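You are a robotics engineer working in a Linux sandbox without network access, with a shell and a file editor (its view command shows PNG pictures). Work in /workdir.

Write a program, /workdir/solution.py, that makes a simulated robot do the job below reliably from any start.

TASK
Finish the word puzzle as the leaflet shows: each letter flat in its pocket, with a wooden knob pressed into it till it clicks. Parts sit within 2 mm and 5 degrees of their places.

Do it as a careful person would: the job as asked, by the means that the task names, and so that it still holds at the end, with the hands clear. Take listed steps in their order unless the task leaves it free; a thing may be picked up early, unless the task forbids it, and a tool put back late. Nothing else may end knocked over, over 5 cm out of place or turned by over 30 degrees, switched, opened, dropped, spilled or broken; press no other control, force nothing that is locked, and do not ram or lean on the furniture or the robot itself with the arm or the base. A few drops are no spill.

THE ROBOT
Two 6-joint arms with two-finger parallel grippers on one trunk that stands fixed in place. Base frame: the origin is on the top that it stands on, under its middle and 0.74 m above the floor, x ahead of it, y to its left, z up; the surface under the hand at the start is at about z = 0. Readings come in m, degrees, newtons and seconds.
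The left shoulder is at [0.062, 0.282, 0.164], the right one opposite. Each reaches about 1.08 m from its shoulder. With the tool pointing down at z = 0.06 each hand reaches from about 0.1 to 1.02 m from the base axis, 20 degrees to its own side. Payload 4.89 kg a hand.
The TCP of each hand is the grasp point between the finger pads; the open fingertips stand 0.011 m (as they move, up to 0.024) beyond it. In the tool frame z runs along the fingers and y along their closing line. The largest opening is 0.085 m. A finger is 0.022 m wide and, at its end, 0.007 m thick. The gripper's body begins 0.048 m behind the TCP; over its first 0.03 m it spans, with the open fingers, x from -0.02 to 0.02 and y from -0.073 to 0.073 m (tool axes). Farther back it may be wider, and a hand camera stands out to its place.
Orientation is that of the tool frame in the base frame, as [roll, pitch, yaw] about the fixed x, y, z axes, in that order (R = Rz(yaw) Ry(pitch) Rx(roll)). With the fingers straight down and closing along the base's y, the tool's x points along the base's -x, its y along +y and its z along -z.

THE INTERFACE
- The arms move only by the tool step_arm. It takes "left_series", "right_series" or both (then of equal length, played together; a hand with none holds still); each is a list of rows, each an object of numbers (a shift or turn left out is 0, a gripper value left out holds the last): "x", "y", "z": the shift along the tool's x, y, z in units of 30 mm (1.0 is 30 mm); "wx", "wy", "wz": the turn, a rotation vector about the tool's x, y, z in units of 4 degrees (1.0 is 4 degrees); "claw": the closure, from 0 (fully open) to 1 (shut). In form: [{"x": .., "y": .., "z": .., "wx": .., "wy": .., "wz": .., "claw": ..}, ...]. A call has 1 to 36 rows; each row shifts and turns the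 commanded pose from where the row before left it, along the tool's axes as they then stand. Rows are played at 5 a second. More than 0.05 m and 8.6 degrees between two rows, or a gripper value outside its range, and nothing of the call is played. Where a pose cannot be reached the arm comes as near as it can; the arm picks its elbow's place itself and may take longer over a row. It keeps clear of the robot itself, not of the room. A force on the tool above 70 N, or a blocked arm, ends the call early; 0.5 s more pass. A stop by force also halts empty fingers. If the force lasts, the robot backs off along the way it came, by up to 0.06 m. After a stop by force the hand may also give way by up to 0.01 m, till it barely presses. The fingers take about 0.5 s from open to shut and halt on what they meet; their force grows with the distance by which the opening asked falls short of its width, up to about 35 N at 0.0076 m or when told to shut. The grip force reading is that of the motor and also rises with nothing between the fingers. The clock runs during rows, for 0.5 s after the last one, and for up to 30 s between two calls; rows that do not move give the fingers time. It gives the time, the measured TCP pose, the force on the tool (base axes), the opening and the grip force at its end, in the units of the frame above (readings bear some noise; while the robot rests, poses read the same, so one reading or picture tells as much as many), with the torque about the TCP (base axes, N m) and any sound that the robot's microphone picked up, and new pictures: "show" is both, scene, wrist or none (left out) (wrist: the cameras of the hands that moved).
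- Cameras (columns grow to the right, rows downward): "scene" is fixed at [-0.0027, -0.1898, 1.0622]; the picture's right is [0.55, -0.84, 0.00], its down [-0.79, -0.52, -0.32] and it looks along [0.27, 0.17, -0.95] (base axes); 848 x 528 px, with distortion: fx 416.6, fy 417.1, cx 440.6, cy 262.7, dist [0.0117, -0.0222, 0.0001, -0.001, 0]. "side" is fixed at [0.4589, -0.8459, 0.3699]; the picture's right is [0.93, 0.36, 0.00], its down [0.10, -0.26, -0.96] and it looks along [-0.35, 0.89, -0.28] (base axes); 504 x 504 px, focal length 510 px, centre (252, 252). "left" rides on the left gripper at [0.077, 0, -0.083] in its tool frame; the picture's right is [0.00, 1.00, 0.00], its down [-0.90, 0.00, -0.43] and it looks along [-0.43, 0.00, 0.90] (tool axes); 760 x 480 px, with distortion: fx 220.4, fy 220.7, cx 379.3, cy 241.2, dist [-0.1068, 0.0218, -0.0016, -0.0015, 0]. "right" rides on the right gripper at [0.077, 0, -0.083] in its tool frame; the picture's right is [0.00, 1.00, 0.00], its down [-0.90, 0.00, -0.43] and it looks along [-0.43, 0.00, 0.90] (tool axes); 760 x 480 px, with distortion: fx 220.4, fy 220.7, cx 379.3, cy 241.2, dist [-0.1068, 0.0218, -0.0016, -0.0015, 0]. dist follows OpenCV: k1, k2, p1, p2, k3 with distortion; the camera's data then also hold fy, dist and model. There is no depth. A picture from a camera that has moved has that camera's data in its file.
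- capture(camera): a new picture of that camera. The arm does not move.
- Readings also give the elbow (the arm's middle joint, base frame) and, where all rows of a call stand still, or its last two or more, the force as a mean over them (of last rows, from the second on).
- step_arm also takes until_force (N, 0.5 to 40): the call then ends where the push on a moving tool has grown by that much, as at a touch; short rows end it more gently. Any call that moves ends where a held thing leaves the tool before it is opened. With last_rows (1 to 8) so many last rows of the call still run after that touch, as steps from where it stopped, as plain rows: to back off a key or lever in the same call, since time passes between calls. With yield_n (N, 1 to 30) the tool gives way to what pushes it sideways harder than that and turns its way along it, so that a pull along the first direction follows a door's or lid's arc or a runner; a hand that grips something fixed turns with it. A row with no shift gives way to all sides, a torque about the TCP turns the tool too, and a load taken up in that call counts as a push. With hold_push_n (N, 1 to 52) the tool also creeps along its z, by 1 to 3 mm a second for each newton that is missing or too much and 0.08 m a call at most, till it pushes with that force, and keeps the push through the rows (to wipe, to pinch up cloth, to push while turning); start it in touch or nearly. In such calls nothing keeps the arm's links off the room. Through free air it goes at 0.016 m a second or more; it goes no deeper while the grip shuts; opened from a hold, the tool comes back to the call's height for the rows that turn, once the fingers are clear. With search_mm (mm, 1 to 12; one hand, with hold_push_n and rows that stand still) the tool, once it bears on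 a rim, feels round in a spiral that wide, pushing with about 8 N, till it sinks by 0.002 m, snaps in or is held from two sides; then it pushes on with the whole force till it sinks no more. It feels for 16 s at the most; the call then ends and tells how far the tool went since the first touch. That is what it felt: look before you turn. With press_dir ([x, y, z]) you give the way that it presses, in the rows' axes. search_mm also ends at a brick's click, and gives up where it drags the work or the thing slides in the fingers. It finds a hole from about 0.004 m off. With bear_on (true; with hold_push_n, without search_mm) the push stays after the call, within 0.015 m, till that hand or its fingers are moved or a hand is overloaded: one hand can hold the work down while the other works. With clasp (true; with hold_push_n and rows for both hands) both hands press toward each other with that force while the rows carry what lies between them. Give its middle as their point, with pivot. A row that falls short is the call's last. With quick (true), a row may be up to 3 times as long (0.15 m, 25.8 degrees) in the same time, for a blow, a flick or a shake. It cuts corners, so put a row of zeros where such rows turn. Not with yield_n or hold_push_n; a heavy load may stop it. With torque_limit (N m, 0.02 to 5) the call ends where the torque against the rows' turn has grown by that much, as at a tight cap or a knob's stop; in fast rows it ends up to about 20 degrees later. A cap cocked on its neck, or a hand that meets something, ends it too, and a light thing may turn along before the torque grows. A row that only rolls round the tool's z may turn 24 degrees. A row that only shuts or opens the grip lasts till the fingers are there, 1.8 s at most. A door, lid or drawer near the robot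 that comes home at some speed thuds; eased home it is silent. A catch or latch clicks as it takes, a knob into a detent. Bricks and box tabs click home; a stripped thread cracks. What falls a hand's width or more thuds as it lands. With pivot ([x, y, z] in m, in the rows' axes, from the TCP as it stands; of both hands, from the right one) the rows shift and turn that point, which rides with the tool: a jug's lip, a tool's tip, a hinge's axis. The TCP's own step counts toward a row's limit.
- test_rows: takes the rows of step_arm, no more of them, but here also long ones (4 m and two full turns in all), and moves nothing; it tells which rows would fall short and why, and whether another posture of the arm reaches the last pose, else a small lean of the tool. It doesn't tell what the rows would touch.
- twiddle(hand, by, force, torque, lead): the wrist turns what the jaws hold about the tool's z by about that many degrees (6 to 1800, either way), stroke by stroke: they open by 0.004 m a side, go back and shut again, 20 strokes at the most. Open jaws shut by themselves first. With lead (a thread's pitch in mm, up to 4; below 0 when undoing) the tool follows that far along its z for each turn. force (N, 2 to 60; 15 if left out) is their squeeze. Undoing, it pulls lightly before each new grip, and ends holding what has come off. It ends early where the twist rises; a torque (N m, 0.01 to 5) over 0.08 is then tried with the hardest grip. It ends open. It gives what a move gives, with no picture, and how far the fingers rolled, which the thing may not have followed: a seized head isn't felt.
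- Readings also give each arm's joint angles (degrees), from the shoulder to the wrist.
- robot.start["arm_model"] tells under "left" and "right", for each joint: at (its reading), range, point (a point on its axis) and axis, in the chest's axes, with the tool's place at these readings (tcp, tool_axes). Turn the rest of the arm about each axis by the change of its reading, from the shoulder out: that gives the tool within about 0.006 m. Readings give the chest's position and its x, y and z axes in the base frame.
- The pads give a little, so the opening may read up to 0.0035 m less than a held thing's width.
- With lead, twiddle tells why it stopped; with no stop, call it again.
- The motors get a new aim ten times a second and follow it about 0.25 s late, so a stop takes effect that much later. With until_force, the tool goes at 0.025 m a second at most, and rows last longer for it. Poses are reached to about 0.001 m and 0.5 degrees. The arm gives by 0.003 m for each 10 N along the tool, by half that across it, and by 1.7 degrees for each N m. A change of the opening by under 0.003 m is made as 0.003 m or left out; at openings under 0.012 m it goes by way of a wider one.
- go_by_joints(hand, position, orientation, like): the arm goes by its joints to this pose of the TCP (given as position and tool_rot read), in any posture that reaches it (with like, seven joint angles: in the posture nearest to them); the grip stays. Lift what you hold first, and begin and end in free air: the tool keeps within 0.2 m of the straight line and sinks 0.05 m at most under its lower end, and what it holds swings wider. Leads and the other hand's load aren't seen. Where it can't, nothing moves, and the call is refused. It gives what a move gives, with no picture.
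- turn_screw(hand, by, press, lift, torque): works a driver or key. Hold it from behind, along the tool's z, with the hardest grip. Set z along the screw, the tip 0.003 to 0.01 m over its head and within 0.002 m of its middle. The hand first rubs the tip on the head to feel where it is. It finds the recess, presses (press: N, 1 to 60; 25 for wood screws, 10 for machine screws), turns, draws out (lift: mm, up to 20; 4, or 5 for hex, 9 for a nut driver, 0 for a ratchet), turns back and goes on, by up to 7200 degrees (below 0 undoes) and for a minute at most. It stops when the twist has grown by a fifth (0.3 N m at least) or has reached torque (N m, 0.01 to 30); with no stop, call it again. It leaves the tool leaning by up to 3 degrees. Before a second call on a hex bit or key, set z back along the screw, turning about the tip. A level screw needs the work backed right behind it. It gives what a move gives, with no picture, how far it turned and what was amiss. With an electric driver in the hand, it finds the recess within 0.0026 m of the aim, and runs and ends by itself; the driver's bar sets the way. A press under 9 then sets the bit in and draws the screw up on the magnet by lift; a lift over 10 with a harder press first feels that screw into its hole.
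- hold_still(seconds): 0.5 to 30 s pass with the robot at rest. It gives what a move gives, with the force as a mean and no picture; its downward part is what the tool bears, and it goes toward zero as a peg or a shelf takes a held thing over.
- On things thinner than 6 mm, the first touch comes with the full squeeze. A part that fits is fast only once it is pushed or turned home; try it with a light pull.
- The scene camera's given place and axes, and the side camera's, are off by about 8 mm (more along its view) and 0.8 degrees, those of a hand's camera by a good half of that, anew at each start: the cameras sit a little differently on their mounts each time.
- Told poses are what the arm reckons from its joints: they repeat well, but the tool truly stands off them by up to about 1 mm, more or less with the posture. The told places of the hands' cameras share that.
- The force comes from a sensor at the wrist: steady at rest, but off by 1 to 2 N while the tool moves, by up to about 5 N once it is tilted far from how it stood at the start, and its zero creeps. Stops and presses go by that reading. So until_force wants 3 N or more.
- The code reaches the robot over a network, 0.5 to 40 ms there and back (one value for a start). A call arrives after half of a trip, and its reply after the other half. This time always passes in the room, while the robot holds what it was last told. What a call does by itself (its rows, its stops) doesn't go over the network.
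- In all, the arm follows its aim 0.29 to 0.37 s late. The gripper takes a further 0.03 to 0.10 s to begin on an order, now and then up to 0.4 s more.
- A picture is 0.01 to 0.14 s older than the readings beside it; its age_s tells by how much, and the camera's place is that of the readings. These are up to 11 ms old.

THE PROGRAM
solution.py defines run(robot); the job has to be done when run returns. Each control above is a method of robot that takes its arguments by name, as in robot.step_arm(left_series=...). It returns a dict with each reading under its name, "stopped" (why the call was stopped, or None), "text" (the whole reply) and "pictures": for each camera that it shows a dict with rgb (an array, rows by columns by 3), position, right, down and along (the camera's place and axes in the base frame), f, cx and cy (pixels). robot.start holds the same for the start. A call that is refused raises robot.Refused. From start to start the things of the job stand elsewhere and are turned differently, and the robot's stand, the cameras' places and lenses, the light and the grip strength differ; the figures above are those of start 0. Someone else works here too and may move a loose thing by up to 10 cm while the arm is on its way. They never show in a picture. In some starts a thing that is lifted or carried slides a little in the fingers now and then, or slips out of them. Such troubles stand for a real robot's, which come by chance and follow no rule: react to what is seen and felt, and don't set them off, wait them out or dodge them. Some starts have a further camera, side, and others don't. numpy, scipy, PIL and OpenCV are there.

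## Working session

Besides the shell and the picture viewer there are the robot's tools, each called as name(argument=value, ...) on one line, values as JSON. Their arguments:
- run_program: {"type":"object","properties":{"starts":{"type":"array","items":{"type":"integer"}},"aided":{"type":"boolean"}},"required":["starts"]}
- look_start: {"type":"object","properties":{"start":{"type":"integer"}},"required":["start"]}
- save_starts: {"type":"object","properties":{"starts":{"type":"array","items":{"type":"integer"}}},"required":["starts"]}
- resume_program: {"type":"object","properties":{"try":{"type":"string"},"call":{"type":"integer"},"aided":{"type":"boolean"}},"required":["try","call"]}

Start 0 reads:
time_s: 0.0
left_position: [0.6522, 0.2946, 0.2923]
left_tool_rot: [180.0, 0.0, -180.0]
left_wrist_force: [0.0, 0.0, 0.0]
left_torque: [0.0, 0.0, 0.0]
left_opening: 0.0851
left_grip_force: 0.1
left_joint angles: [-0.8, 13.7, 0.0, 82.5, 96.2, 90.0, -0.9]
left_elbow: [0.1611, 0.414, 0.5769]
right_position: [0.565, -0.2738, 0.3155]
right_tool_rot: [180.0, 0.0, 179.9]
right_wrist_force: [0.0, 0.0, 0.0]
right_torque: [0.0, 0.0, 0.0]
right_opening: 0.0851
right_grip_force: 0.0
right_joint angles: [1.4, 2.4, 0.0, 92.2, 94.6, 90.0, 1.5]
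right_elbow: [0.077, -0.413, 0.589]
chest position: [0.0001, -0.0, 0.1639]
chest axes: [[1.0, -0.0002, 0.0], [0.0002, 1.0, 0.0], [0.0, 0.0, 1.0]]
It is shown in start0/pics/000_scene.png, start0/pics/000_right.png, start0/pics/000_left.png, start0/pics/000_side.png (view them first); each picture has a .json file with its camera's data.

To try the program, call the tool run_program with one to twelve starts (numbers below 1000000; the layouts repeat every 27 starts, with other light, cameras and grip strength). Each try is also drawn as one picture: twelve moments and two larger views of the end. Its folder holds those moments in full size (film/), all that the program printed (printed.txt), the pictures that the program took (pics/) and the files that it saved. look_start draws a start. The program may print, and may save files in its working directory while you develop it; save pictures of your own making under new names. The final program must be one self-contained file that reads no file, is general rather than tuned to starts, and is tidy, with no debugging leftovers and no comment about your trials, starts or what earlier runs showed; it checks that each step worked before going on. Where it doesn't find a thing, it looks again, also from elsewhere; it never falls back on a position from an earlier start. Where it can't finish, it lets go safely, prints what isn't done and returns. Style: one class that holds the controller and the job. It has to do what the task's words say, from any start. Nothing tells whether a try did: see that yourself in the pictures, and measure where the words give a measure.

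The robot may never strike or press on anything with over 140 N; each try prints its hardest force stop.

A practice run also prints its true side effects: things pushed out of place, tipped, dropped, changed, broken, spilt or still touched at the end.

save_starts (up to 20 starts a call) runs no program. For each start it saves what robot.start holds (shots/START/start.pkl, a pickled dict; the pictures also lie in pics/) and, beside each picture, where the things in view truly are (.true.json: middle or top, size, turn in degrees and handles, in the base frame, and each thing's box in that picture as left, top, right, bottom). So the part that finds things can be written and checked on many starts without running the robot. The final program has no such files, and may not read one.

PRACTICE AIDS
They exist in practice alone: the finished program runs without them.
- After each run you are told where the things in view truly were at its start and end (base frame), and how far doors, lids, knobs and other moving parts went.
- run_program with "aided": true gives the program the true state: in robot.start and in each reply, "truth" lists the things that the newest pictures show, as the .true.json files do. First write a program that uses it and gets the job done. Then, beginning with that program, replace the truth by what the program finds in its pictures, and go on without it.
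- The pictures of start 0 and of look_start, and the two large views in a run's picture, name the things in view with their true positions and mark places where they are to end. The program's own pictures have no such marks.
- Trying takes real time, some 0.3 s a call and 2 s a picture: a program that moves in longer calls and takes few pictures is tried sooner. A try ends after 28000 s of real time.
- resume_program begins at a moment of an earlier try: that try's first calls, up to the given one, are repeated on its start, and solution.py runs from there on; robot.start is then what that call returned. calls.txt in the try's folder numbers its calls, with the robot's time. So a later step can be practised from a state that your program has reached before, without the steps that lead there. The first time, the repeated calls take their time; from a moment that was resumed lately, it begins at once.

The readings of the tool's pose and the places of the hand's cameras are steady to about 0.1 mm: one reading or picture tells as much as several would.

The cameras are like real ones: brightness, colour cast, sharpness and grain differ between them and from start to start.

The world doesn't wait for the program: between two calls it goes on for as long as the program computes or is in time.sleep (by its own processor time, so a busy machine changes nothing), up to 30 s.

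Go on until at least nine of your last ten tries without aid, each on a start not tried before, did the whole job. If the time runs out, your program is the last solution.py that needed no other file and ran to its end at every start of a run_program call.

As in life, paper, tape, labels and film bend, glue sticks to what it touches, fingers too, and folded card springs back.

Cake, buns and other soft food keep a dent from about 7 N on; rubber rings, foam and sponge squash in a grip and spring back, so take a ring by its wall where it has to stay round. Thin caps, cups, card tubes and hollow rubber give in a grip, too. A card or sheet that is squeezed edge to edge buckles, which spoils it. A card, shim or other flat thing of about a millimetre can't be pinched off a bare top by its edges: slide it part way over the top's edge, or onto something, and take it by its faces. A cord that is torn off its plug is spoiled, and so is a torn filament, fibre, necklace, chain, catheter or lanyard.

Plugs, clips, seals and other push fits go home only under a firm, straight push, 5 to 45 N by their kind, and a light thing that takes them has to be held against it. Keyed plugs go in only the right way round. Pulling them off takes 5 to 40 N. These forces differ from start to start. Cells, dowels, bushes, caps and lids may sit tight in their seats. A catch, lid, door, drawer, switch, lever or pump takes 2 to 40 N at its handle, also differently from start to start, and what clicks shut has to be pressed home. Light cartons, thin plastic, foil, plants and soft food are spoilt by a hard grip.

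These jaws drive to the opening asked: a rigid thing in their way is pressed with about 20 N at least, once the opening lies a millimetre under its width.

```bash
cd /workdir; ls -laR . | head -60; cat start0/pics/*.json; nproc; free -g; python3 -c "import cv2, numpy, scipy; print(cv2.__version__, numpy.__version__, scipy.__version__)"
```

```text
.:
total 16
drwxr-xr-x  4 agent agent 4096 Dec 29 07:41 .
drwxr-xr-x 22 root  root  4096 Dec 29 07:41 ..
drwxr-xr-x  2 agent agent 4096 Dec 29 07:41 pics
drwxr-xr-x  3 agent agent 4096 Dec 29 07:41 start0

./pics:
total 8
drwxr-xr-x 2 agent agent 4096 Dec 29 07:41 .
drwxr-xr-x 4 agent agent 4096 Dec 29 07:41 ..

./start0:
total 12
drwxr-xr-x 3 agent agent 4096 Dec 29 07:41 .
drwxr-xr-x 4 agent agent 4096 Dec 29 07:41 ..
drwxr-xr-x 2 agent agent 4096 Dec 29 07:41 pics

./start0/pics:
total 1964
drwxr-xr-x 2 agent agent   4096 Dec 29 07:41 .
drwxr-xr-x 3 agent agent   4096 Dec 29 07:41 ..
-rw-r--r-- 1 agent agent    274 Jan  1  1970 000_left.json
-rw-r--r-- 1 agent agent 530684 Jan  1  1970 000_left.png
-rw-r--r-- 1 agent agent    275 Jan  1  1970 000_right.json
-rw-r--r-- 1 agent agent 502371 Jan  1  1970 000_right.png
-rw-r--r-- 1 agent agent    276 Jan  1  1970 000_scene.json
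-rw-r--r-- 1 agent agent 627712 Jan  1  1970 000_scene.png
-rw-r--r-- 1 agent agent    198 Jan  1  1970 000_side.json
-rw-r--r-- 1 agent agent 319347 Jan  1  1970 000_side.png
{"position": [0.5758, 0.295, 0.3761], "right": [0.0004, 1.0, 0.0004], "down": [0.9021, -0.0005, 0.4314], "along": [0.4314, 0.0002, -0.9021], "f": 220.4, "cx": 379.3, "cy": 241.2, "fy": 220.7, "dist": [-0.1068, 0.0218, -0.0016, -0.0015, 0], "model": "radial", "age_s": 0.036}{"position": [0.4885, -0.2743, 0.3983], "right": [0.0009, 1.0, -0.0007], "down": [0.9019, -0.0005, 0.432], "along": [0.432, -0.001, -0.9019], "f": 220.4, "cx": 379.3, "cy": 241.2, "fy": 220.7, "dist": [-0.1068, 0.0218, -0.0016, -0.0015, 0], "model": "radial", "age_s": 0.044}{"position": [-0.0027, -0.1898, 1.0622], "right": [0.5454, -0.8382, 0.0], "down": [-0.7944, -0.5169, -0.319], "along": [0.2674, 0.174, -0.9478], "f": 416.6, "cx": 440.6, "cy": 262.7, "fy": 417.1, "dist": [0.0117, -0.0222, 0.0001, -0.001, 0], "model": "radial", "age_s": 0.108}{"position": [0.4589, -0.8459, 0.3699], "right": [0.9317, 0.3633, 0.0], "down": [0.1013, -0.2598, -0.9603], "along": [-0.3489, 0.8947, -0.2788], "f": 510.0, "cx": 252.0, "cy": 252.0, "age_s": 0.117}2
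               total        used        free      shared  buff/cache   available
Mem:               3           0           3           0           0           3
Swap:              0           0           0
4.12.0 2.3.5 1.16.1
```

View /workdir/start0/pics/000_scene.png

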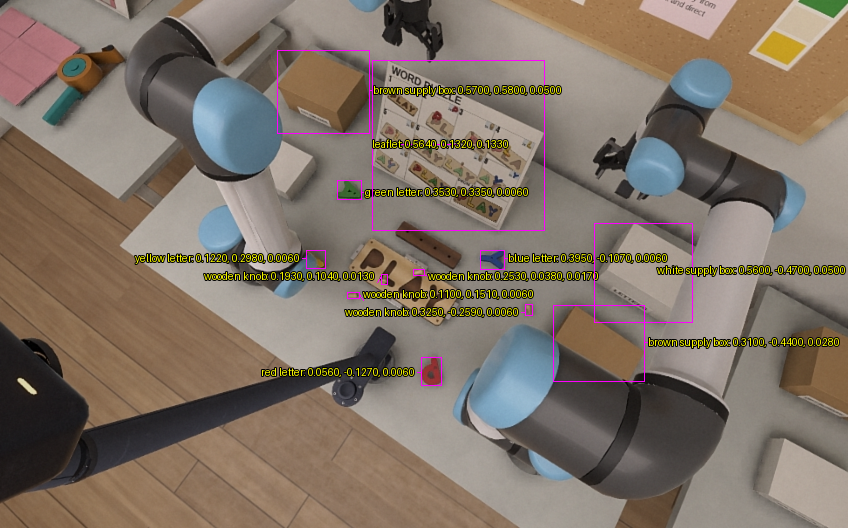

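View /workdir/start0/pics/000_right.png

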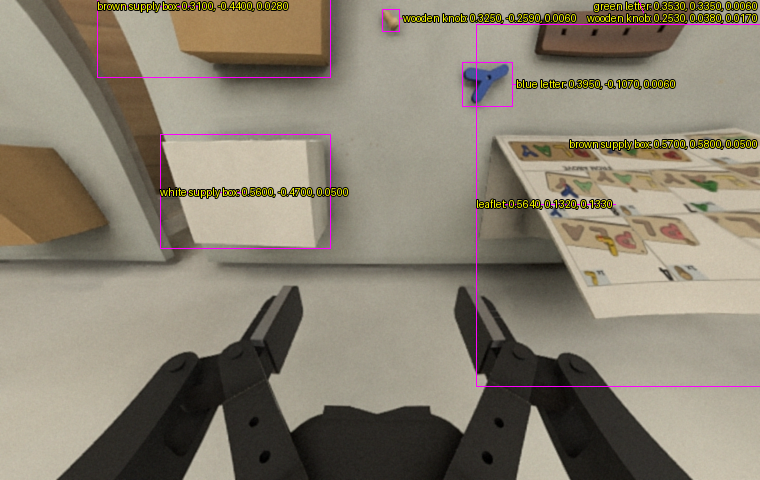

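View /workdir/start0/pics/000_left.png

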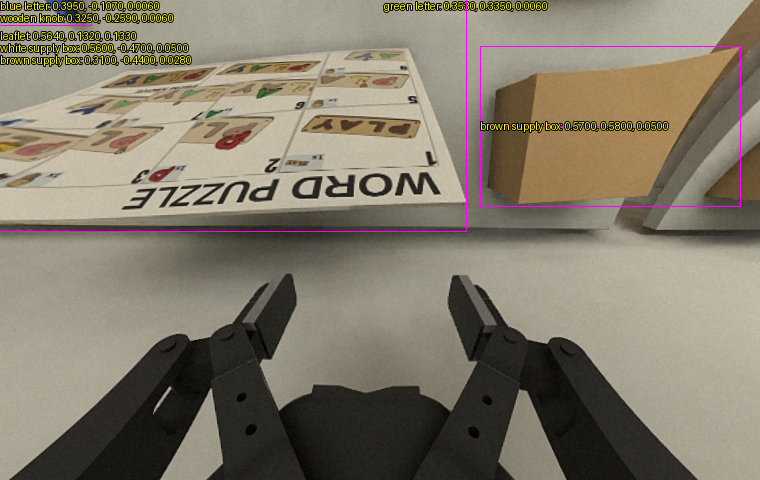

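View /workdir/start0/pics/000_side.png

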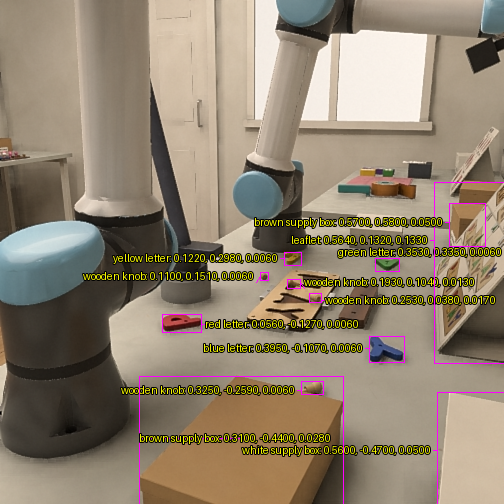

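save_starts(starts=[0,1,2,3,4,5,6,7,8,9,10,11,12,13,14,15,16,17,18,19])

```text
shots/0: start.pkl, pics/000_scene.true.json, pics/000_right.true.json, pics/000_left.true.json, pics/000_side.true.json
shots/1: start.pkl, pics/000_scene.true.json, pics/000_right.true.json, pics/000_left.true.json, pics/000_side.true.json
shots/2: start.pkl, pics/000_scene.true.json, pics/000_right.true.json, pics/000_left.true.json, pics/000_side.true.json
shots/3: start.pkl, pics/000_scene.true.json, pics/000_right.true.json, pics/000_left.true.json, pics/000_side.true.json
shots/4: start.pkl, pics/000_scene.true.json, pics/000_right.true.json, pics/000_left.true.json, pics/000_side.true.json
shots/5: start.pkl, pics/000_scene.true.json, pics/000_right.true.json, pics/000_left.true.json, pics/000_side.true.json
shots/6: start.pkl, pics/000_scene.true.json, pics/000_right.true.json, pics/000_left.true.json, pics/000_side.true.json
shots/7: start.pkl, pics/000_scene.true.json, pics/000_right.true.json, pics/000_left.true.json, pics/000_side.true.json
shots/8: start.pkl, pics/000_scene.true.json, pics/000_right.true.json, pics/000_left.true.json, pics/000_side.true.json
shots/9: start.pkl, pics/000_scene.true.json, pics/000_right.true.json, pics/000_left.true.json, pics/000_side.true.json
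shots/10: start.pkl, pics/000_scene.true.json, pics/000_right.true.json, pics/000_left.true.json, pics/000_side.true.json
shots/11: start.pkl, pics/000_scene.true.json, pics/000_right.true.json, pics/000_left.true.json, pics/000_side.true.json
shots/12: start.pkl, pics/000_scene.true.json, pics/000_right.true.json, pics/000_left.true.json, pics/000_side.true.json
shots/13: start.pkl, pics/000_scene.true.json, pics/000_right.true.json, pics/000_left.true.json, pics/000_side.true.json
shots/14: start.pkl, pics/000_scene.true.json, pics/000_right.true.json, pics/000_left.true.json, pics/000_side.true.json
shots/15: start.pkl, pics/000_scene.true.json, pics/000_right.true.json, pics/000_left.true.json, pics/000_side.true.json
shots/16: start.pkl, pics/000_scene.true.json, pics/000_right.true.json, pics/000_left.true.json, pics/000_side.true.json
shots/17: start.pkl, pics/000_scene.true.json, pics/000_right.true.json, pics/000_left.true.json, pics/000_side.true.json
shots/18: start.pkl, pics/000_scene.true.json, pics/000_right.true.json, pics/000_left.true.json, pics/000_side.true.json
shots/19: start.pkl, pics/000_scene.true.json, pics/000_right.true.json, pics/000_left.true.json, pics/000_side.true.json
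```

look_start(start=1)

```text
time_s: 0.0
left_position: [0.4034, 0.5137, 0.3399]
left_tool_rot: [180.0, 0.0, -180.0]
left_wrist_force: [0.0, 0.0, 0.0]
left_torque: [0.0, 0.0, 0.0]
left_opening: 0.0852
left_grip_force: 0.0
left_joint angles: [-37.4, -22.4, 0.0, 108.7, 86.4, 90.0, -37.4]
left_elbow: [-0.0637, 0.3161, 0.5569]
right_position: [0.4718, 0.0519, 0.2863]
right_tool_rot: [180.0, 0.1, -180.0]
right_wrist_force: [0.0, 0.0, 0.0]
right_torque: [0.0, 0.0, 0.0]
right_opening: 0.0852
right_grip_force: 0.1
right_joint angles: [36.6, 16.7, 0.0, 79.6, 96.4, 90.0, 36.5]
right_elbow: [0.154, -0.342, 0.5711]
chest position: [0.0, -0.0002, 0.1638]
chest axes: [[1.0, 0.0, 0.0], [0.0, 1.0, 0.0], [0.0, 0.0, 1.0]]
pictures: runs/002_start1/pics/000_scene.png, runs/002_start1/pics/000_right.png, runs/002_start1/pics/000_left.png, runs/002_start1/pics/000_side.png
```

```bash
cd /workdir; ls shots/0 shots/0/pics; cat shots/0/pics/000_scene.true.json; echo; python3 -c "
import pickle
d=pickle.load(open('shots/0/start.pkl','rb'))
for k,v in d.items():
    if k=='pictures':
        for c,p in v.items(): print(c,{a:(b if a!='rgb' else b.shape) for a,b in p.items()})
    else: print(k,repr(v))
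"
```

```text
shots/0:
pics
start.pkl

shots/0/pics:
000_left.json
000_left.png
000_left.true.json
000_right.json
000_right.png
000_right.true.json
000_scene.json
000_scene.png
000_scene.true.json
000_side.json
000_side.png
000_side.true.json
{"time_s": 0.0, "things": [{"name": "red letter", "centre": [0.056, -0.127, 0.006], "size": [0.045, 0.066, 0.011], "yaw": 134.0, "tilt": 0, "foot_top_z": [0.0, 0.011], "box": [421, 357, 441, 385]}, {"name": "yellow letter", "centre": [0.122, 0.298, 0.006], "size": [0.044, 0.066, 0.011], "yaw": 174.0, "tilt": 0, "foot_top_z": [0.0, 0.011], "box": [306, 250, 325, 268]}, {"name": "green letter", "centre": [0.353, 0.335, 0.006], "size": [0.057, 0.066, 0.011], "yaw": -172.0, "tilt": 0, "foot_top_z": [0.0, 0.011], "box": [337, 180, 361, 199]}, {"name": "blue letter", "centre": [0.395, -0.107, 0.006], "size": [0.052, 0.066, 0.011], "yaw": -153.0, "tilt": 0, "foot_top_z": [0.0, 0.011], "box": [480, 250, 504, 269]}, {"name": "wooden knob", "centre": [0.253, 0.038, 0.017], "size": [0.015, 0.015, 0.028], "yaw": 72.0, "tilt": 83, "foot_top_z": [0.007, 0.028], "box": [413, 269, 424, 275]}, {"name": "wooden knob", "centre": [0.11, 0.151, 0.006], "size": [0.015, 0.015, 0.028], "yaw": 54.0, "tilt": 83, "foot_top_z": [-0.004, 0.017], "box": [347, 292, 359, 298]}, {"name": "wooden knob", "centre": [0.325, -0.259, 0.006], "size": [0.015, 0.015, 0.028], "yaw": -73.0, "tilt": 83, "foot_top_z": [-0.004, 0.017], "box": [525, 304, 532, 315]}, {"name": "wooden knob", "centre": [0.193, 0.104, 0.013], "size": [0.015, 0.015, 0.028], "yaw": -26.0, "tilt": 67, "foot_top_z": [-0.001, 0.028], "box": [381, 274, 387, 284]}, {"name": "leaflet", "centre": [0.564, 0.132, 0.133], "size": [0.42, 0.193, 0.265], "yaw": -87.0, "tilt": 0, "foot_top_z": [0.0, 0.265], "box":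 [372, 60, 544, 230]}, {"name": "white supply box", "centre": [0.56, -0.47, 0.05], "size": [0.2, 0.15, 0.1], "yaw": -92.0, "tilt": 0, "foot_top_z": [0.0, 0.1], "box": [594, 223, 692, 322]}, {"name": "brown supply box", "centre": [0.57, 0.58, 0.05], "size": [0.2, 0.15, 0.1], "yaw": -85.0, "tilt": 0, "foot_top_z": [0.0, 0.1], "box": [277, 50, 369, 133]}, {"name": "brown supply box", "centre": [0.31, -0.44, 0.028], "size": [0.19, 0.13, 0.055], "yaw": -94.0, "tilt": 0, "foot_top_z": [0.0, 0.055], "box": [553, 305, 644, 381]}]}
stopped None
text 'time_s: 0.0\nleft_position: [0.6522, 0.2946, 0.2923]\nleft_tool_rot: [180.0, 0.0, -180.0]\nleft_wrist_force: [0.0, 0.0, 0.0]\nleft_torque: [0.0, 0.0, 0.0]\nleft_opening: 0.0851\nleft_grip_force: 0.1\nleft_joint angles: [-0.8, 13.7, 0.0, 82.5, 96.2, 90.0, -0.9]\nleft_elbow: [0.1611, 0.414, 0.5769]\nright_position: [0.565, -0.2738, 0.3155]\nright_tool_rot: [180.0, 0.0, 179.9]\nright_wrist_force: [0.0, 0.0, 0.0]\nright_torque: [0.0, 0.0, 0.0]\nright_opening: 0.0851\nright_grip_force: 0.0\nright_joint angles: [1.4, 2.4, 0.0, 92.2, 94.6, 90.0, 1.5]\nright_elbow: [0.077, -0.413, 0.589]\nchest position: [0.0001, -0.0, 0.1639]\nchest axes: [[1.0, -0.0002, 0.0], [0.0002, 1.0, 0.0], [0.0, 0.0, 1.0]]'
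time_s 0.0
left_position [0.6522, 0.2946, 0.2923]
left_tool_rot [180.0, 0.0, -180.0]
left_wrist_force [0.0, 0.0, 0.0]
left_torque [0.0, 0.0, 0.0]
left_opening 0.0851
left_grip_force 0.1
left_joint angles [-0.8, 13.7, 0.0, 82.5, 96.2, 90.0, -0.9]
left_elbow [0.1611, 0.414, 0.5769]
right_position [0.565, -0.2738, 0.3155]
right_tool_rot [180.0, 0.0, 179.9]
right_wrist_force [0.0, 0.0, 0.0]
right_torque [0.0, 0.0, 0.0]
right_opening 0.0851
right_grip_force 0.0
right_joint angles [1.4, 2.4, 0.0, 92.2, 94.6, 90.0, 1.5]
right_elbow [0.077, -0.413, 0.589]
chest position [0.0001, -0.0, 0.1639]
chest axes [[1.0, -0.0002, 0.0], [0.0002, 1.0, 0.0], [0.0, 0.0, 1.0]]
scene {'position': array([-0.0027, -0.1898,  1.0622]), 'right': array([ 0.5454, -0.8382,  0.    ]), 'down': array([-0.7944, -0.5169, -0.319 ]), 'along': array([ 0.2674,  0.174 , -0.9478]), 'f': 416.6, 'cx': 440.6, 'cy': 262.7, 'fy': 417.1, 'dist': array([ 0.0117, -0.0222,  0.0001, -0.001 ,  0.    ]), 'model': 'radial', 'age_s': 0.108, 'rgb': (528, 848, 3)}
right {'position': array([ 0.4885, -0.2743,  0.3983]), 'right': array([ 9.e-04,  1.e+00, -7.e-04]), 'down': array([ 9.019e-01, -5.000e-04,  4.320e-01]), 'along': array([ 0.432 , -0.001 , -0.9019]), 'f': 220.4, 'cx': 379.3, 'cy': 241.2, 'fy': 220.7, 'dist': array([-0.1068,  0.0218, -0.0016, -0.0015,  0.    ]), 'model': 'radial', 'age_s': 0.044, 'rgb': (480, 760, 3)}
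left {'position': array([0.5758, 0.295 , 0.3761]), 'right': array([4.e-04, 1.e+00, 4.e-04]), 'down': array([ 9.021e-01, -5.000e-04,  4.314e-01]), 'along': array([ 4.314e-01,  2.000e-04, -9.021e-01]), 'f': 220.4, 'cx': 379.3, 'cy': 241.2, 'fy': 220.7, 'dist': array([-0.1068,  0.0218, -0.0016, -0.0015,  0.    ]), 'model': 'radial', 'age_s': 0.036, 'rgb': (480, 760, 3)}
side {'position': array([ 0.4589, -0.8459,  0.3699]), 'right': array([0.9317, 0.3633, 0.    ]), 'down': array([ 0.1013, -0.2598, -0.9603]), 'along': array([-0.3489,  0.8947, -0.2788]), 'f': 510.0, 'cx': 252.0, 'cy': 252.0, 'age_s': 0.117, 'rgb': (504, 504, 3)}
arm_model {'left': {'at': [-0.85, 13.69, 0.0, 82.52, 96.22, 90.01, -0.87], 'range': [[-170.0, 170.0], [-95.0, 112.0], [0.0, 0.0], [2.0, 164.0], [-66.0, 273.0], [-170.0, 170.0], [-175.0, 175.0]], 'point': [[0.06, 0.42, 0.0], [0.062, 0.282, 0.0], [0.062, 0.282, 0.0], [0.1606, 0.4145, 0.413], [0.5503, 0.4203, 0.3706], [0.5522, 0.2933, 0.3706], [0.6522, 0.2948, 0.2706]], 'axis': [[0.0, 0.0, -1.0], [-0.0148, 0.9999, 0.0], [0.0, 0.0, 0.0], [-0.0148, 0.9999, 0.0], [0.0148, -0.9999, 0.0], [0.9999, 0.0148, 0.0002], [-0.0002, -0.0002, 1.0]], 'slides': [False, False, False, False, False, False, False], 'tcp': [0.6522, 0.2948, 0.1285], 'tool_axes': [[-1.0, 0.0005, -0.0002], [0.0005, 1.0, 0.0002], [0.0002, 0.0002, -1.0]]}, 'right': {'at': [1.42, 2.36, 0.0, 92.2, 94.59, 90.02, 1.46], 'range': [[-170.0, 170.0], [-95.0, 112.0], [0.0, 0.0], [2.0, 164.0], [-66.0, 273.0], [-170.0, 170.0], [-175.0, 175.0]], 'point': [[0.06, -0.42, 0.0], [0.0566, -0.282, 0.0], [0.0566, -0.282, 0.0], [0.0773, -0.4126, 0.4247], [0.4679, -0.4029, 0.3936], [0.4648, -0.2759, 0.3936], [0.5648, -0.2735, 0.2936]], 'axis': [[0.0, 0.0, 1.0], [-0.0248, 0.9997, 0.0], [0.0, 0.0, 0.0], [-0.0248, 0.9997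, 0.0], [0.0248, -0.9997, 0.0], [-0.9997, -0.0248, -0.0006], [0.0006, -0.0004, -1.0]], 'slides': [False, False, False, False, False, False, False], 'tcp': [0.5649, -0.2735, 0.1516], 'tool_axes': [[-1.0, 0.0008, -0.0006], [0.0008, 1.0, -0.0004], [0.0006, -0.0004, -1.0]]}}
```

View /workdir/runs/002_start1/pics/000_scene.png

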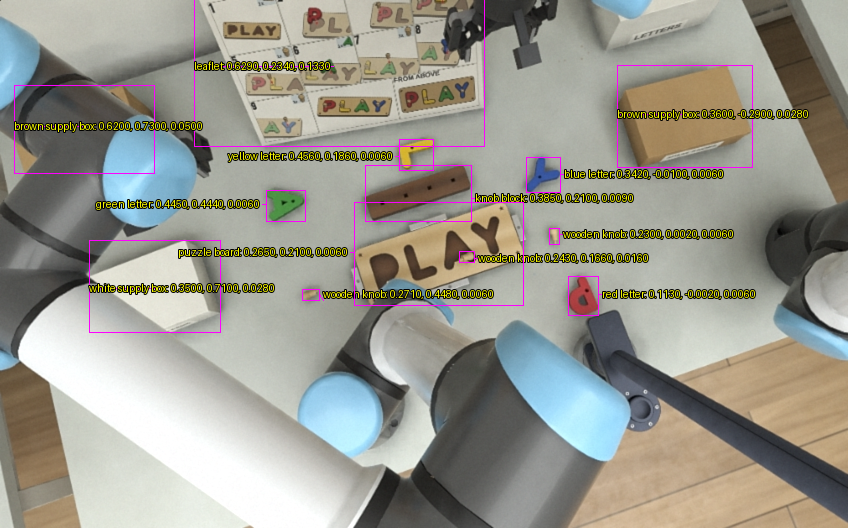

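View /workdir/runs/002_start1/pics/000_right.png

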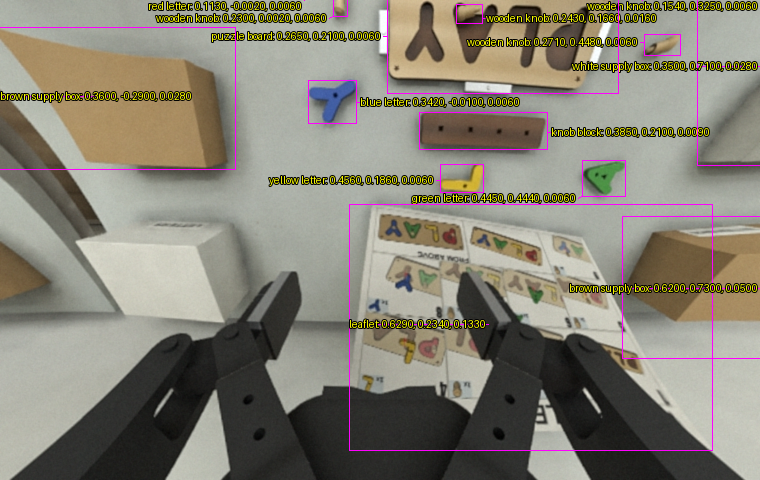

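save_starts(starts=[20,21,22,23,24,25,26,27,28,29,30,31,32,33,34,35,36,37,38,39])

```text
shots/20: start.pkl, pics/000_scene.true.json, pics/000_right.true.json, pics/000_left.true.json, pics/000_side.true.json
shots/21: start.pkl, pics/000_scene.true.json, pics/000_right.true.json, pics/000_left.true.json, pics/000_side.true.json
shots/22: start.pkl, pics/000_scene.true.json, pics/000_right.true.json, pics/000_left.true.json, pics/000_side.true.json
shots/23: start.pkl, pics/000_scene.true.json, pics/000_right.true.json, pics/000_left.true.json, pics/000_side.true.json
shots/24: start.pkl, pics/000_scene.true.json, pics/000_right.true.json, pics/000_left.true.json, pics/000_side.true.json
shots/25: start.pkl, pics/000_scene.true.json, pics/000_right.true.json, pics/000_left.true.json, pics/000_side.true.json
shots/26: start.pkl, pics/000_scene.true.json, pics/000_right.true.json, pics/000_left.true.json, pics/000_side.true.json
shots/27: start.pkl, pics/000_scene.true.json, pics/000_right.true.json, pics/000_left.true.json, pics/000_side.true.json
shots/28: start.pkl, pics/000_scene.true.json, pics/000_right.true.json, pics/000_left.true.json, pics/000_side.true.json
shots/29: start.pkl, pics/000_scene.true.json, pics/000_right.true.json, pics/000_left.true.json, pics/000_side.true.json
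shots/30: start.pkl, pics/000_scene.true.json, pics/000_right.true.json, pics/000_left.true.json, pics/000_side.true.json
shots/31: start.pkl, pics/000_scene.true.json, pics/000_right.true.json, pics/000_left.true.json, pics/000_side.true.json
shots/32: start.pkl, pics/000_scene.true.json, pics/000_right.true.json, pics/000_left.true.json, pics/000_side.true.json
shots/33: start.pkl, pics/000_scene.true.json, pics/000_right.true.json, pics/000_left.true.json, pics/000_side.true.json
shots/34: start.pkl, pics/000_scene.true.json, pics/000_right.true.json, pics/000_left.true.json, pics/000_side.true.json
shots/35: start.pkl, pics/000_scene.true.json, pics/000_right.true.json, pics/000_left.true.json, pics/000_side.true.json
shots/36: start.pkl, pics/000_scene.true.json, pics/000_right.true.json, pics/000_left.true.json, pics/000_side.true.json
shots/37: start.pkl, pics/000_scene.true.json, pics/000_right.true.json, pics/000_left.true.json, pics/000_side.true.json
shots/38: start.pkl, pics/000_scene.true.json, pics/000_right.true.json, pics/000_left.true.json, pics/000_side.true.json
shots/39: start.pkl, pics/000_scene.true.json, pics/000_right.true.json, pics/000_left.true.json, pics/000_side.true.json
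```

```bash
cd /workdir; cat > summ.py <<'E'
import json,glob,pickle,sys
for s in range(int(sys.argv[1]),int(sys.argv[2])):
    th={}
    for f in glob.glob(f'shots/{s}/pics/*.true.json'):
        for t in json.load(open(f))['things']:
            th[(t['name'],tuple(t['centre']))]=t
    d=pickle.load(open(f'shots/{s}/start.pkl','rb'))
    print('==',s,'L',d['left_position'],'R',d['right_position'],'scene',d['pictures']['scene']['position'],round(d['pictures']['scene']['f']),list(d['pictures']), d['arm_model']['left']['point'][0], d['chest position'])
    for k in sorted(th):
        t=th[k]
        if 'supply' in k[0]: continue
        print('   ',t['name'],t['centre'],t['size'],t['yaw'],t['tilt'],{a:b for a,b in t.items() if a not in('name','centre','size','yaw','tilt','box','foot_top_z')} or '')
E
python3 summ.py 0 12
```

```text
== 0 L [0.6522, 0.2946, 0.2923] R [0.565, -0.2738, 0.3155] scene [-0.0027 -0.1898  1.0622] 417 ['scene', 'right', 'left', 'side'] [0.06, 0.42, 0.0] [0.0001, -0.0, 0.1639]
    blue letter [0.395, -0.107, 0.006] [0.052, 0.066, 0.011] -153.0 0 
    green letter [0.353, 0.335, 0.006] [0.057, 0.066, 0.011] -172.0 0 
    leaflet [0.564, 0.132, 0.133] [0.42, 0.193, 0.265] -87.0 0 
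    red letter [0.056, -0.127, 0.006] [0.045, 0.066, 0.011] 134.0 0 
    wooden knob [0.11, 0.151, 0.006] [0.015, 0.015, 0.028] 54.0 83 
    wooden knob [0.193, 0.104, 0.013] [0.015, 0.015, 0.028] -26.0 67 
    wooden knob [0.253, 0.038, 0.017] [0.015, 0.015, 0.028] 72.0 83 
    wooden knob [0.325, -0.259, 0.006] [0.015, 0.015, 0.028] -73.0 83 
    yellow letter [0.122, 0.298, 0.006] [0.044, 0.066, 0.011] 174.0 0 
== 1 L [0.4034, 0.5137, 0.3399] R [0.4718, 0.0519, 0.2863] scene [0.0888 0.2582 1.018 ] 567 ['scene', 'right', 'left', 'side'] [0.06, 0.42, 0.0] [0.0, -0.0002, 0.1638]
    blue letter [0.342, -0.01, 0.006] [0.052, 0.066, 0.011] -152.0 0 
    green letter [0.445, 0.444, 0.006] [0.057, 0.066, 0.011] 171.0 0 
    knob block [0.385, 0.21, 0.009] [0.19, 0.044, 0.017] -90.0 0 
    leaflet [0.629, 0.234, 0.133] [0.42, 0.193, 0.265] -98.0 0 
    puzzle board [0.265, 0.21, 0.006] [0.29, 0.11, 0.011] -90.0 0 
    red letter [0.113, -0.002, 0.006] [0.045, 0.066, 0.011] 92.0 0 
    wooden knob [0.154, 0.325, 0.006] [0.015, 0.015, 0.028] -108.0 83 
    wooden knob [0.23, 0.002, 0.006] [0.015, 0.015, 0.028] -126.0 83 
    wooden knob [0.243, 0.166, 0.016] [0.015, 0.015, 0.028] -32.0 114 
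    wooden knob [0.271, 0.448, 0.006] [0.015, 0.015, 0.028] -148.0 83 
    yellow letter [0.456, 0.186, 0.006] [0.044, 0.066, 0.011] 177.0 0 
== 2 L [0.6085, 0.3783, 0.3132] R [0.5582, -0.0579, 0.2859] scene [ 0.2163 -0.7071  0.6527] 654 ['scene', 'right', 'left', 'side'] [0.06, 0.42, 0.0] [-0.0, 0.0002, 0.164]
    blue letter [0.378, -0.126, 0.006] [0.052, 0.066, 0.011] -7.0 0 
    green letter [0.287, 0.325, 0.006] [0.057, 0.066, 0.011] 72.0 0 
    knob block [0.335, 0.06, 0.009] [0.19, 0.044, 0.017] -90.0 0 
    leaflet [0.572, 0.09, 0.133] [0.42, 0.193, 0.265] -83.0 0 
    red letter [0.046, -0.095, 0.006] [0.045, 0.066, 0.011] -77.0 0 
    wooden knob [0.103, -0.118, 0.006] [0.015, 0.015, 0.028] -122.0 83 
    wooden knob [0.365, 0.214, 0.006] [0.015, 0.015, 0.028] -136.0 83 
    wooden knob [0.399, 0.043, 0.006] [0.015, 0.015, 0.028] -82.0 83 
    wooden knob [0.399, 0.141, 0.006] [0.015, 0.015, 0.028] -26.0 83 
    yellow letter [0.083, 0.203, 0.006] [0.044, 0.066, 0.011] 25.0 0 
== 3 L [0.5023, 0.4577, 0.3069] R [0.6129, -0.0956, 0.2819] scene [ 0.0641 -0.0899  0.9729] 453 ['scene', 'right', 'left', 'side'] [0.06, 0.42, 0.0] [0.0, 0.0001, 0.1639]
    blue letter [0.363, -0.173, 0.006] [0.052, 0.066, 0.011] 82.0 0 
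    green letter [0.277, 0.281, 0.006] [0.057, 0.066, 0.011] 115.0 0 
    knob block [0.375, 0.063, 0.009] [0.19, 0.044, 0.017] -85.0 0 
    leaflet [0.585, 0.008, 0.133] [0.42, 0.193, 0.265] -98.0 0 
    red letter [0.257, -0.151, 0.006] [0.045, 0.066, 0.011] -160.0 0 
    wooden knob [0.166, -0.187, 0.006] [0.015, 0.015, 0.028] -50.0 83 
    wooden knob [0.331, 0.214, 0.006] [0.015, 0.015, 0.028] -31.0 83 
    wooden knob [0.405, 0.19, 0.006] [0.015, 0.015, 0.028] 147.0 83 
    wooden knob [0.408, 0.036, 0.006] [0.015, 0.015, 0.028] 40.0 83 
    yellow letter [0.08, 0.091, 0.006] [0.044, 0.066, 0.011] 55.0 0 
== 4 L [0.5549, 0.4181, 0.3172] R [0.5614, -0.0074, 0.3122] scene [0.1652 0.2218 1.0176] 519 ['scene', 'right', 'left', 'side'] [0.06, 0.42, 0.0] [0.0001, 0.0001, 0.1639]
    blue letter [0.462, 0.043, 0.006] [0.052, 0.066, 0.011] -151.0 0 
    green letter [0.354, 0.317, 0.006] [0.057, 0.066, 0.011] -32.0 0 
    knob block [0.388, 0.076, 0.009] [0.19, 0.044, 0.017] -96.0 0 
    leaflet [0.663, 0.113, 0.133] [0.42, 0.193, 0.265] -91.0 0 
    puzzle board [0.265, 0.11, 0.006] [0.29, 0.11, 0.011] -90.0 0 
    red letter [0.259, -0.113, 0.006] [0.045, 0.066, 0.011] 102.0 0 
    wooden knob [0.197, -0.072, 0.006] [0.015, 0.015, 0.028] -159.0 83 
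    wooden knob [0.423, 0.076, 0.006] [0.015, 0.015, 0.028] 11.0 83 
    wooden knob [0.427, 0.385, 0.006] [0.015, 0.015, 0.028] -44.0 83 
    wooden knob [0.453, 0.234, 0.006] [0.015, 0.015, 0.028] -125.0 83 
    yellow letter [0.196, 0.461, 0.006] [0.044, 0.066, 0.011] 108.0 0 
== 5 L [0.4676, 0.5796, 0.2606] R [0.3842, 0.0566, 0.3025] scene [ 0.0631 -0.0521  1.0756] 506 ['scene', 'right', 'left', 'side'] [0.06, 0.42, 0.0] [0.0, -0.0, 0.1641]
    blue letter [0.292, -0.069, 0.006] [0.052, 0.066, 0.011] -128.0 0 
    green letter [0.284, 0.407, 0.006] [0.057, 0.066, 0.011] 63.0 0 
    knob block [0.285, 0.11, 0.009] [0.19, 0.044, 0.017] -90.0 0 
    leaflet [0.553, 0.093, 0.133] [0.42, 0.193, 0.265] -92.0 0 
    puzzle board [0.165, 0.11, 0.006] [0.29, 0.11, 0.011] -90.0 0 
    red letter [0.146, -0.111, 0.006] [0.045, 0.066, 0.011] -101.0 0 
    wooden knob [0.039, 0.257, 0.006] [0.015, 0.015, 0.028] 169.0 83 
    wooden knob [0.048, 0.122, 0.006] [0.015, 0.015, 0.028] -170.0 83 
    wooden knob [0.112, 0.314, 0.006] [0.015, 0.015, 0.028] -146.0 83 
    wooden knob [0.199, 0.128, 0.018] [0.015, 0.015, 0.028] -20.0 83 
    yellow letter [0.381, 0.225, 0.006] [0.044, 0.066, 0.011] -93.0 0 
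== 6 L [0.6343, 0.4762, 0.2901] R [0.4679, -0.0813, 0.3387] scene [0.5411 0.3212 1.0688] 613 ['scene', 'right', 'left', 'side'] [0.06, 0.42, 0.0] [0.0002, -0.0001, 0.1639]
    blue letter [0.428, -0.054, 0.006] [0.052, 0.066, 0.011] 76.0 0 
    green letter [0.302, 0.325, 0.006] [0.057, 0.066, 0.011] -41.0 0 
    knob block [0.385, 0.11, 0.009] [0.19, 0.044, 0.017] -90.0 0 
    leaflet [0.632, 0.093, 0.133] [0.42, 0.193, 0.265] -92.0 0 
    puzzle board [0.265, 0.11, 0.006] [0.29, 0.11, 0.011] -90.0 0 
    red letter [0.283, -0.185, 0.006] [0.045, 0.066, 0.011] 97.0 0 
    wooden knob [0.193, 0.052, 0.006] [0.015, 0.015, 0.028] -79.0 83 
    wooden knob [0.208, -0.068, 0.006] [0.015, 0.015, 0.028] -173.0 83 
    wooden knob [0.222, -0.144, 0.006] [0.015, 0.015, 0.028] 113.0 83 
    wooden knob [0.371, -0.049, 0.006] [0.015, 0.015, 0.028] 36.0 83 
    yellow letter [0.195, 0.411, 0.006] [0.044, 0.066, 0.011] 102.0 0 
== 7 L [0.4569, 0.326, 0.3086] R [0.5597, -0.0423, 0.3222] scene [-0.0955  0.1432  0.9925] 467 ['scene', 'right', 'left', 'side'] [0.06, 0.42, 0.0] [-0.0, -0.0, 0.1639]
    blue letter [0.265, -0.223, 0.006] [0.052, 0.066, 0.011] 36.0 0 
    green letter [0.34, 0.261, 0.006] [0.057, 0.066, 0.011] 49.0 0 
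    knob block [0.285, 0.06, 0.009] [0.19, 0.044, 0.017] -90.0 0 
    leaflet [0.534, 0.109, 0.133] [0.42, 0.193, 0.265] -93.0 0 
    red letter [0.367, -0.044, 0.006] [0.045, 0.066, 0.011] 11.0 0 
    wooden knob [0.076, -0.175, 0.006] [0.015, 0.015, 0.028] 134.0 83 
    wooden knob [0.088, 0.17, 0.006] [0.015, 0.015, 0.028] 155.0 83 
    wooden knob [0.214, 0.129, 0.017] [0.015, 0.015, 0.028] -174.0 87 
    wooden knob [0.294, -0.138, 0.006] [0.015, 0.015, 0.028] 11.0 83 
    yellow letter [0.371, 0.131, 0.006] [0.044, 0.066, 0.011] 19.0 0 
== 8 L [0.4616, 0.5437, 0.244] R [0.4741, 0.0186, 0.2406] scene [0.3521 0.0416 1.0155] 725 ['scene', 'right', 'left', 'side'] [0.06, 0.42, 0.0] [-0.0001, 0.0, 0.1643]
    blue letter [0.415, 0.031, 0.006] [0.052, 0.066, 0.011] 168.0 0 
    green letter [0.215, 0.396, 0.006] [0.057, 0.066, 0.011] 162.0 0 
    knob block [0.413, 0.181, 0.009] [0.19, 0.044, 0.017] -102.0 0 
    leaflet [0.627, 0.079, 0.133] [0.42, 0.193, 0.265] -97.0 0 
    puzzle board [0.265, 0.16, 0.006] [0.29, 0.11, 0.011] -90.0 0 
    red letter [0.308, -0.064, 0.006] [0.045, 0.066, 0.011] -98.0 0 
    wooden knob [0.158, 0.057, 0.006] [0.015, 0.015, 0.028] -136.0 83 
    wooden knob [0.158, 0.298, 0.006] [0.015, 0.015, 0.028] 10.0 83 
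    wooden knob [0.171, 0.219, 0.006] [0.015, 0.015, 0.028] 129.0 83 
    wooden knob [0.387, 0.205, 0.006] [0.015, 0.015, 0.028] -164.0 83 
    yellow letter [0.428, 0.408, 0.006] [0.044, 0.066, 0.011] -86.0 0 
== 9 L [0.5702, 0.2909, 0.2412] R [0.5724, -0.2806, 0.2835] scene [ 0.031  -0.0925  1.0813] 443 ['scene', 'right', 'left', 'side'] [0.06, 0.42, 0.0] [0.0001, 0.0001, 0.164]
    blue letter [0.426, -0.157, 0.006] [0.052, 0.066, 0.011] -46.0 0 
    green letter [0.385, 0.241, 0.006] [0.057, 0.066, 0.011] 102.0 0 
    knob block [0.335, 0.06, 0.009] [0.19, 0.044, 0.017] -90.0 0 
    leaflet [0.555, 0.128, 0.133] [0.42, 0.193, 0.265] -89.0 0 
    red letter [0.091, -0.169, 0.006] [0.045, 0.066, 0.011] -148.0 0 
    wooden knob [0.167, 0.101, 0.018] [0.015, 0.015, 0.028] 101.0 83 
    wooden knob [0.317, -0.248, 0.006] [0.015, 0.015, 0.028] -81.0 83 
    wooden knob [0.326, -0.184, 0.006] [0.015, 0.015, 0.028] 78.0 83 
    wooden knob [0.344, -0.27, 0.006] [0.015, 0.015, 0.028] -78.0 83 
    yellow letter [0.164, 0.304, 0.006] [0.044, 0.066, 0.011] -176.0 0 
== 10 L [0.4514, 0.6373, 0.2443] R [0.4744, 0.0111, 0.2485] scene [0.3673 0.3174 1.0595] 482 ['scene', 'right', 'left', 'side'] [0.06, 0.42, 0.0] [0.0, -0.0001, 0.1641]
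    blue letter [0.44, 0.001, 0.006] [0.052, 0.066, 0.011] 174.0 0 
    green letter [0.479, 0.334, 0.006] [0.057, 0.066, 0.011] 79.0 0 
    knob block [0.385, 0.21, 0.009] [0.19, 0.044, 0.017] -90.0 0 
    leaflet [0.662, 0.285, 0.133] [0.42, 0.193, 0.265] -89.0 0 
    puzzle board [0.265, 0.21, 0.006] [0.29, 0.11, 0.011] -90.0 0 
    red letter [0.118, 0.076, 0.006] [0.045, 0.066, 0.011] -68.0 0 
    wooden knob [0.172, 0.412, 0.006] [0.015, 0.015, 0.028] 144.0 83 
    wooden knob [0.316, 0.035, 0.006] [0.015, 0.015, 0.028] -129.0 83 
    wooden knob [0.385, 0.446, 0.006] [0.015, 0.015, 0.028] 171.0 83 
    wooden knob [0.424, 0.17, 0.006] [0.015, 0.015, 0.028] 77.0 83 
    yellow letter [0.287, 0.556, 0.006] [0.044, 0.066, 0.011] -98.0 0 
== 11 L [0.4204, 0.521, 0.2817] R [0.4715, 0.0496, 0.2477] scene [-0.5901 -0.4403  0.9556] 725 ['scene', 'right', 'left', 'side'] [0.06, 0.42, 0.0] [0.0, -0.0, 0.164]
    blue letter [0.218, -0.138, 0.006] [0.052, 0.066, 0.011] 26.0 0 
    green letter [0.078, 0.177, 0.006] [0.057, 0.066, 0.011] -80.0 0 
    knob block [0.335, 0.11, 0.009] [0.19, 0.044, 0.017] -90.0 0 
    leaflet [0.561, 0.087, 0.133] [0.42, 0.193, 0.265] -100.0 0 
    puzzle board [0.215, 0.11, 0.006] [0.29, 0.11, 0.011] -90.0 0 
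    red letter [0.098, 0.017, 0.006] [0.045, 0.066, 0.011] 162.0 0 
    wooden knob [0.098, 0.211, 0.006] [0.015, 0.015, 0.028] -90.0 83 
    wooden knob [0.118, 0.283, 0.017] [0.015, 0.015, 0.028] 35.0 77 
    wooden knob [0.29, 0.033, 0.006] [0.015, 0.015, 0.028] -145.0 83 
    wooden knob [0.305, 0.23, 0.006] [0.015, 0.015, 0.028] 127.0 83 
    yellow letter [0.091, 0.29, 0.006] [0.044, 0.066, 0.011] -153.0 0 
```

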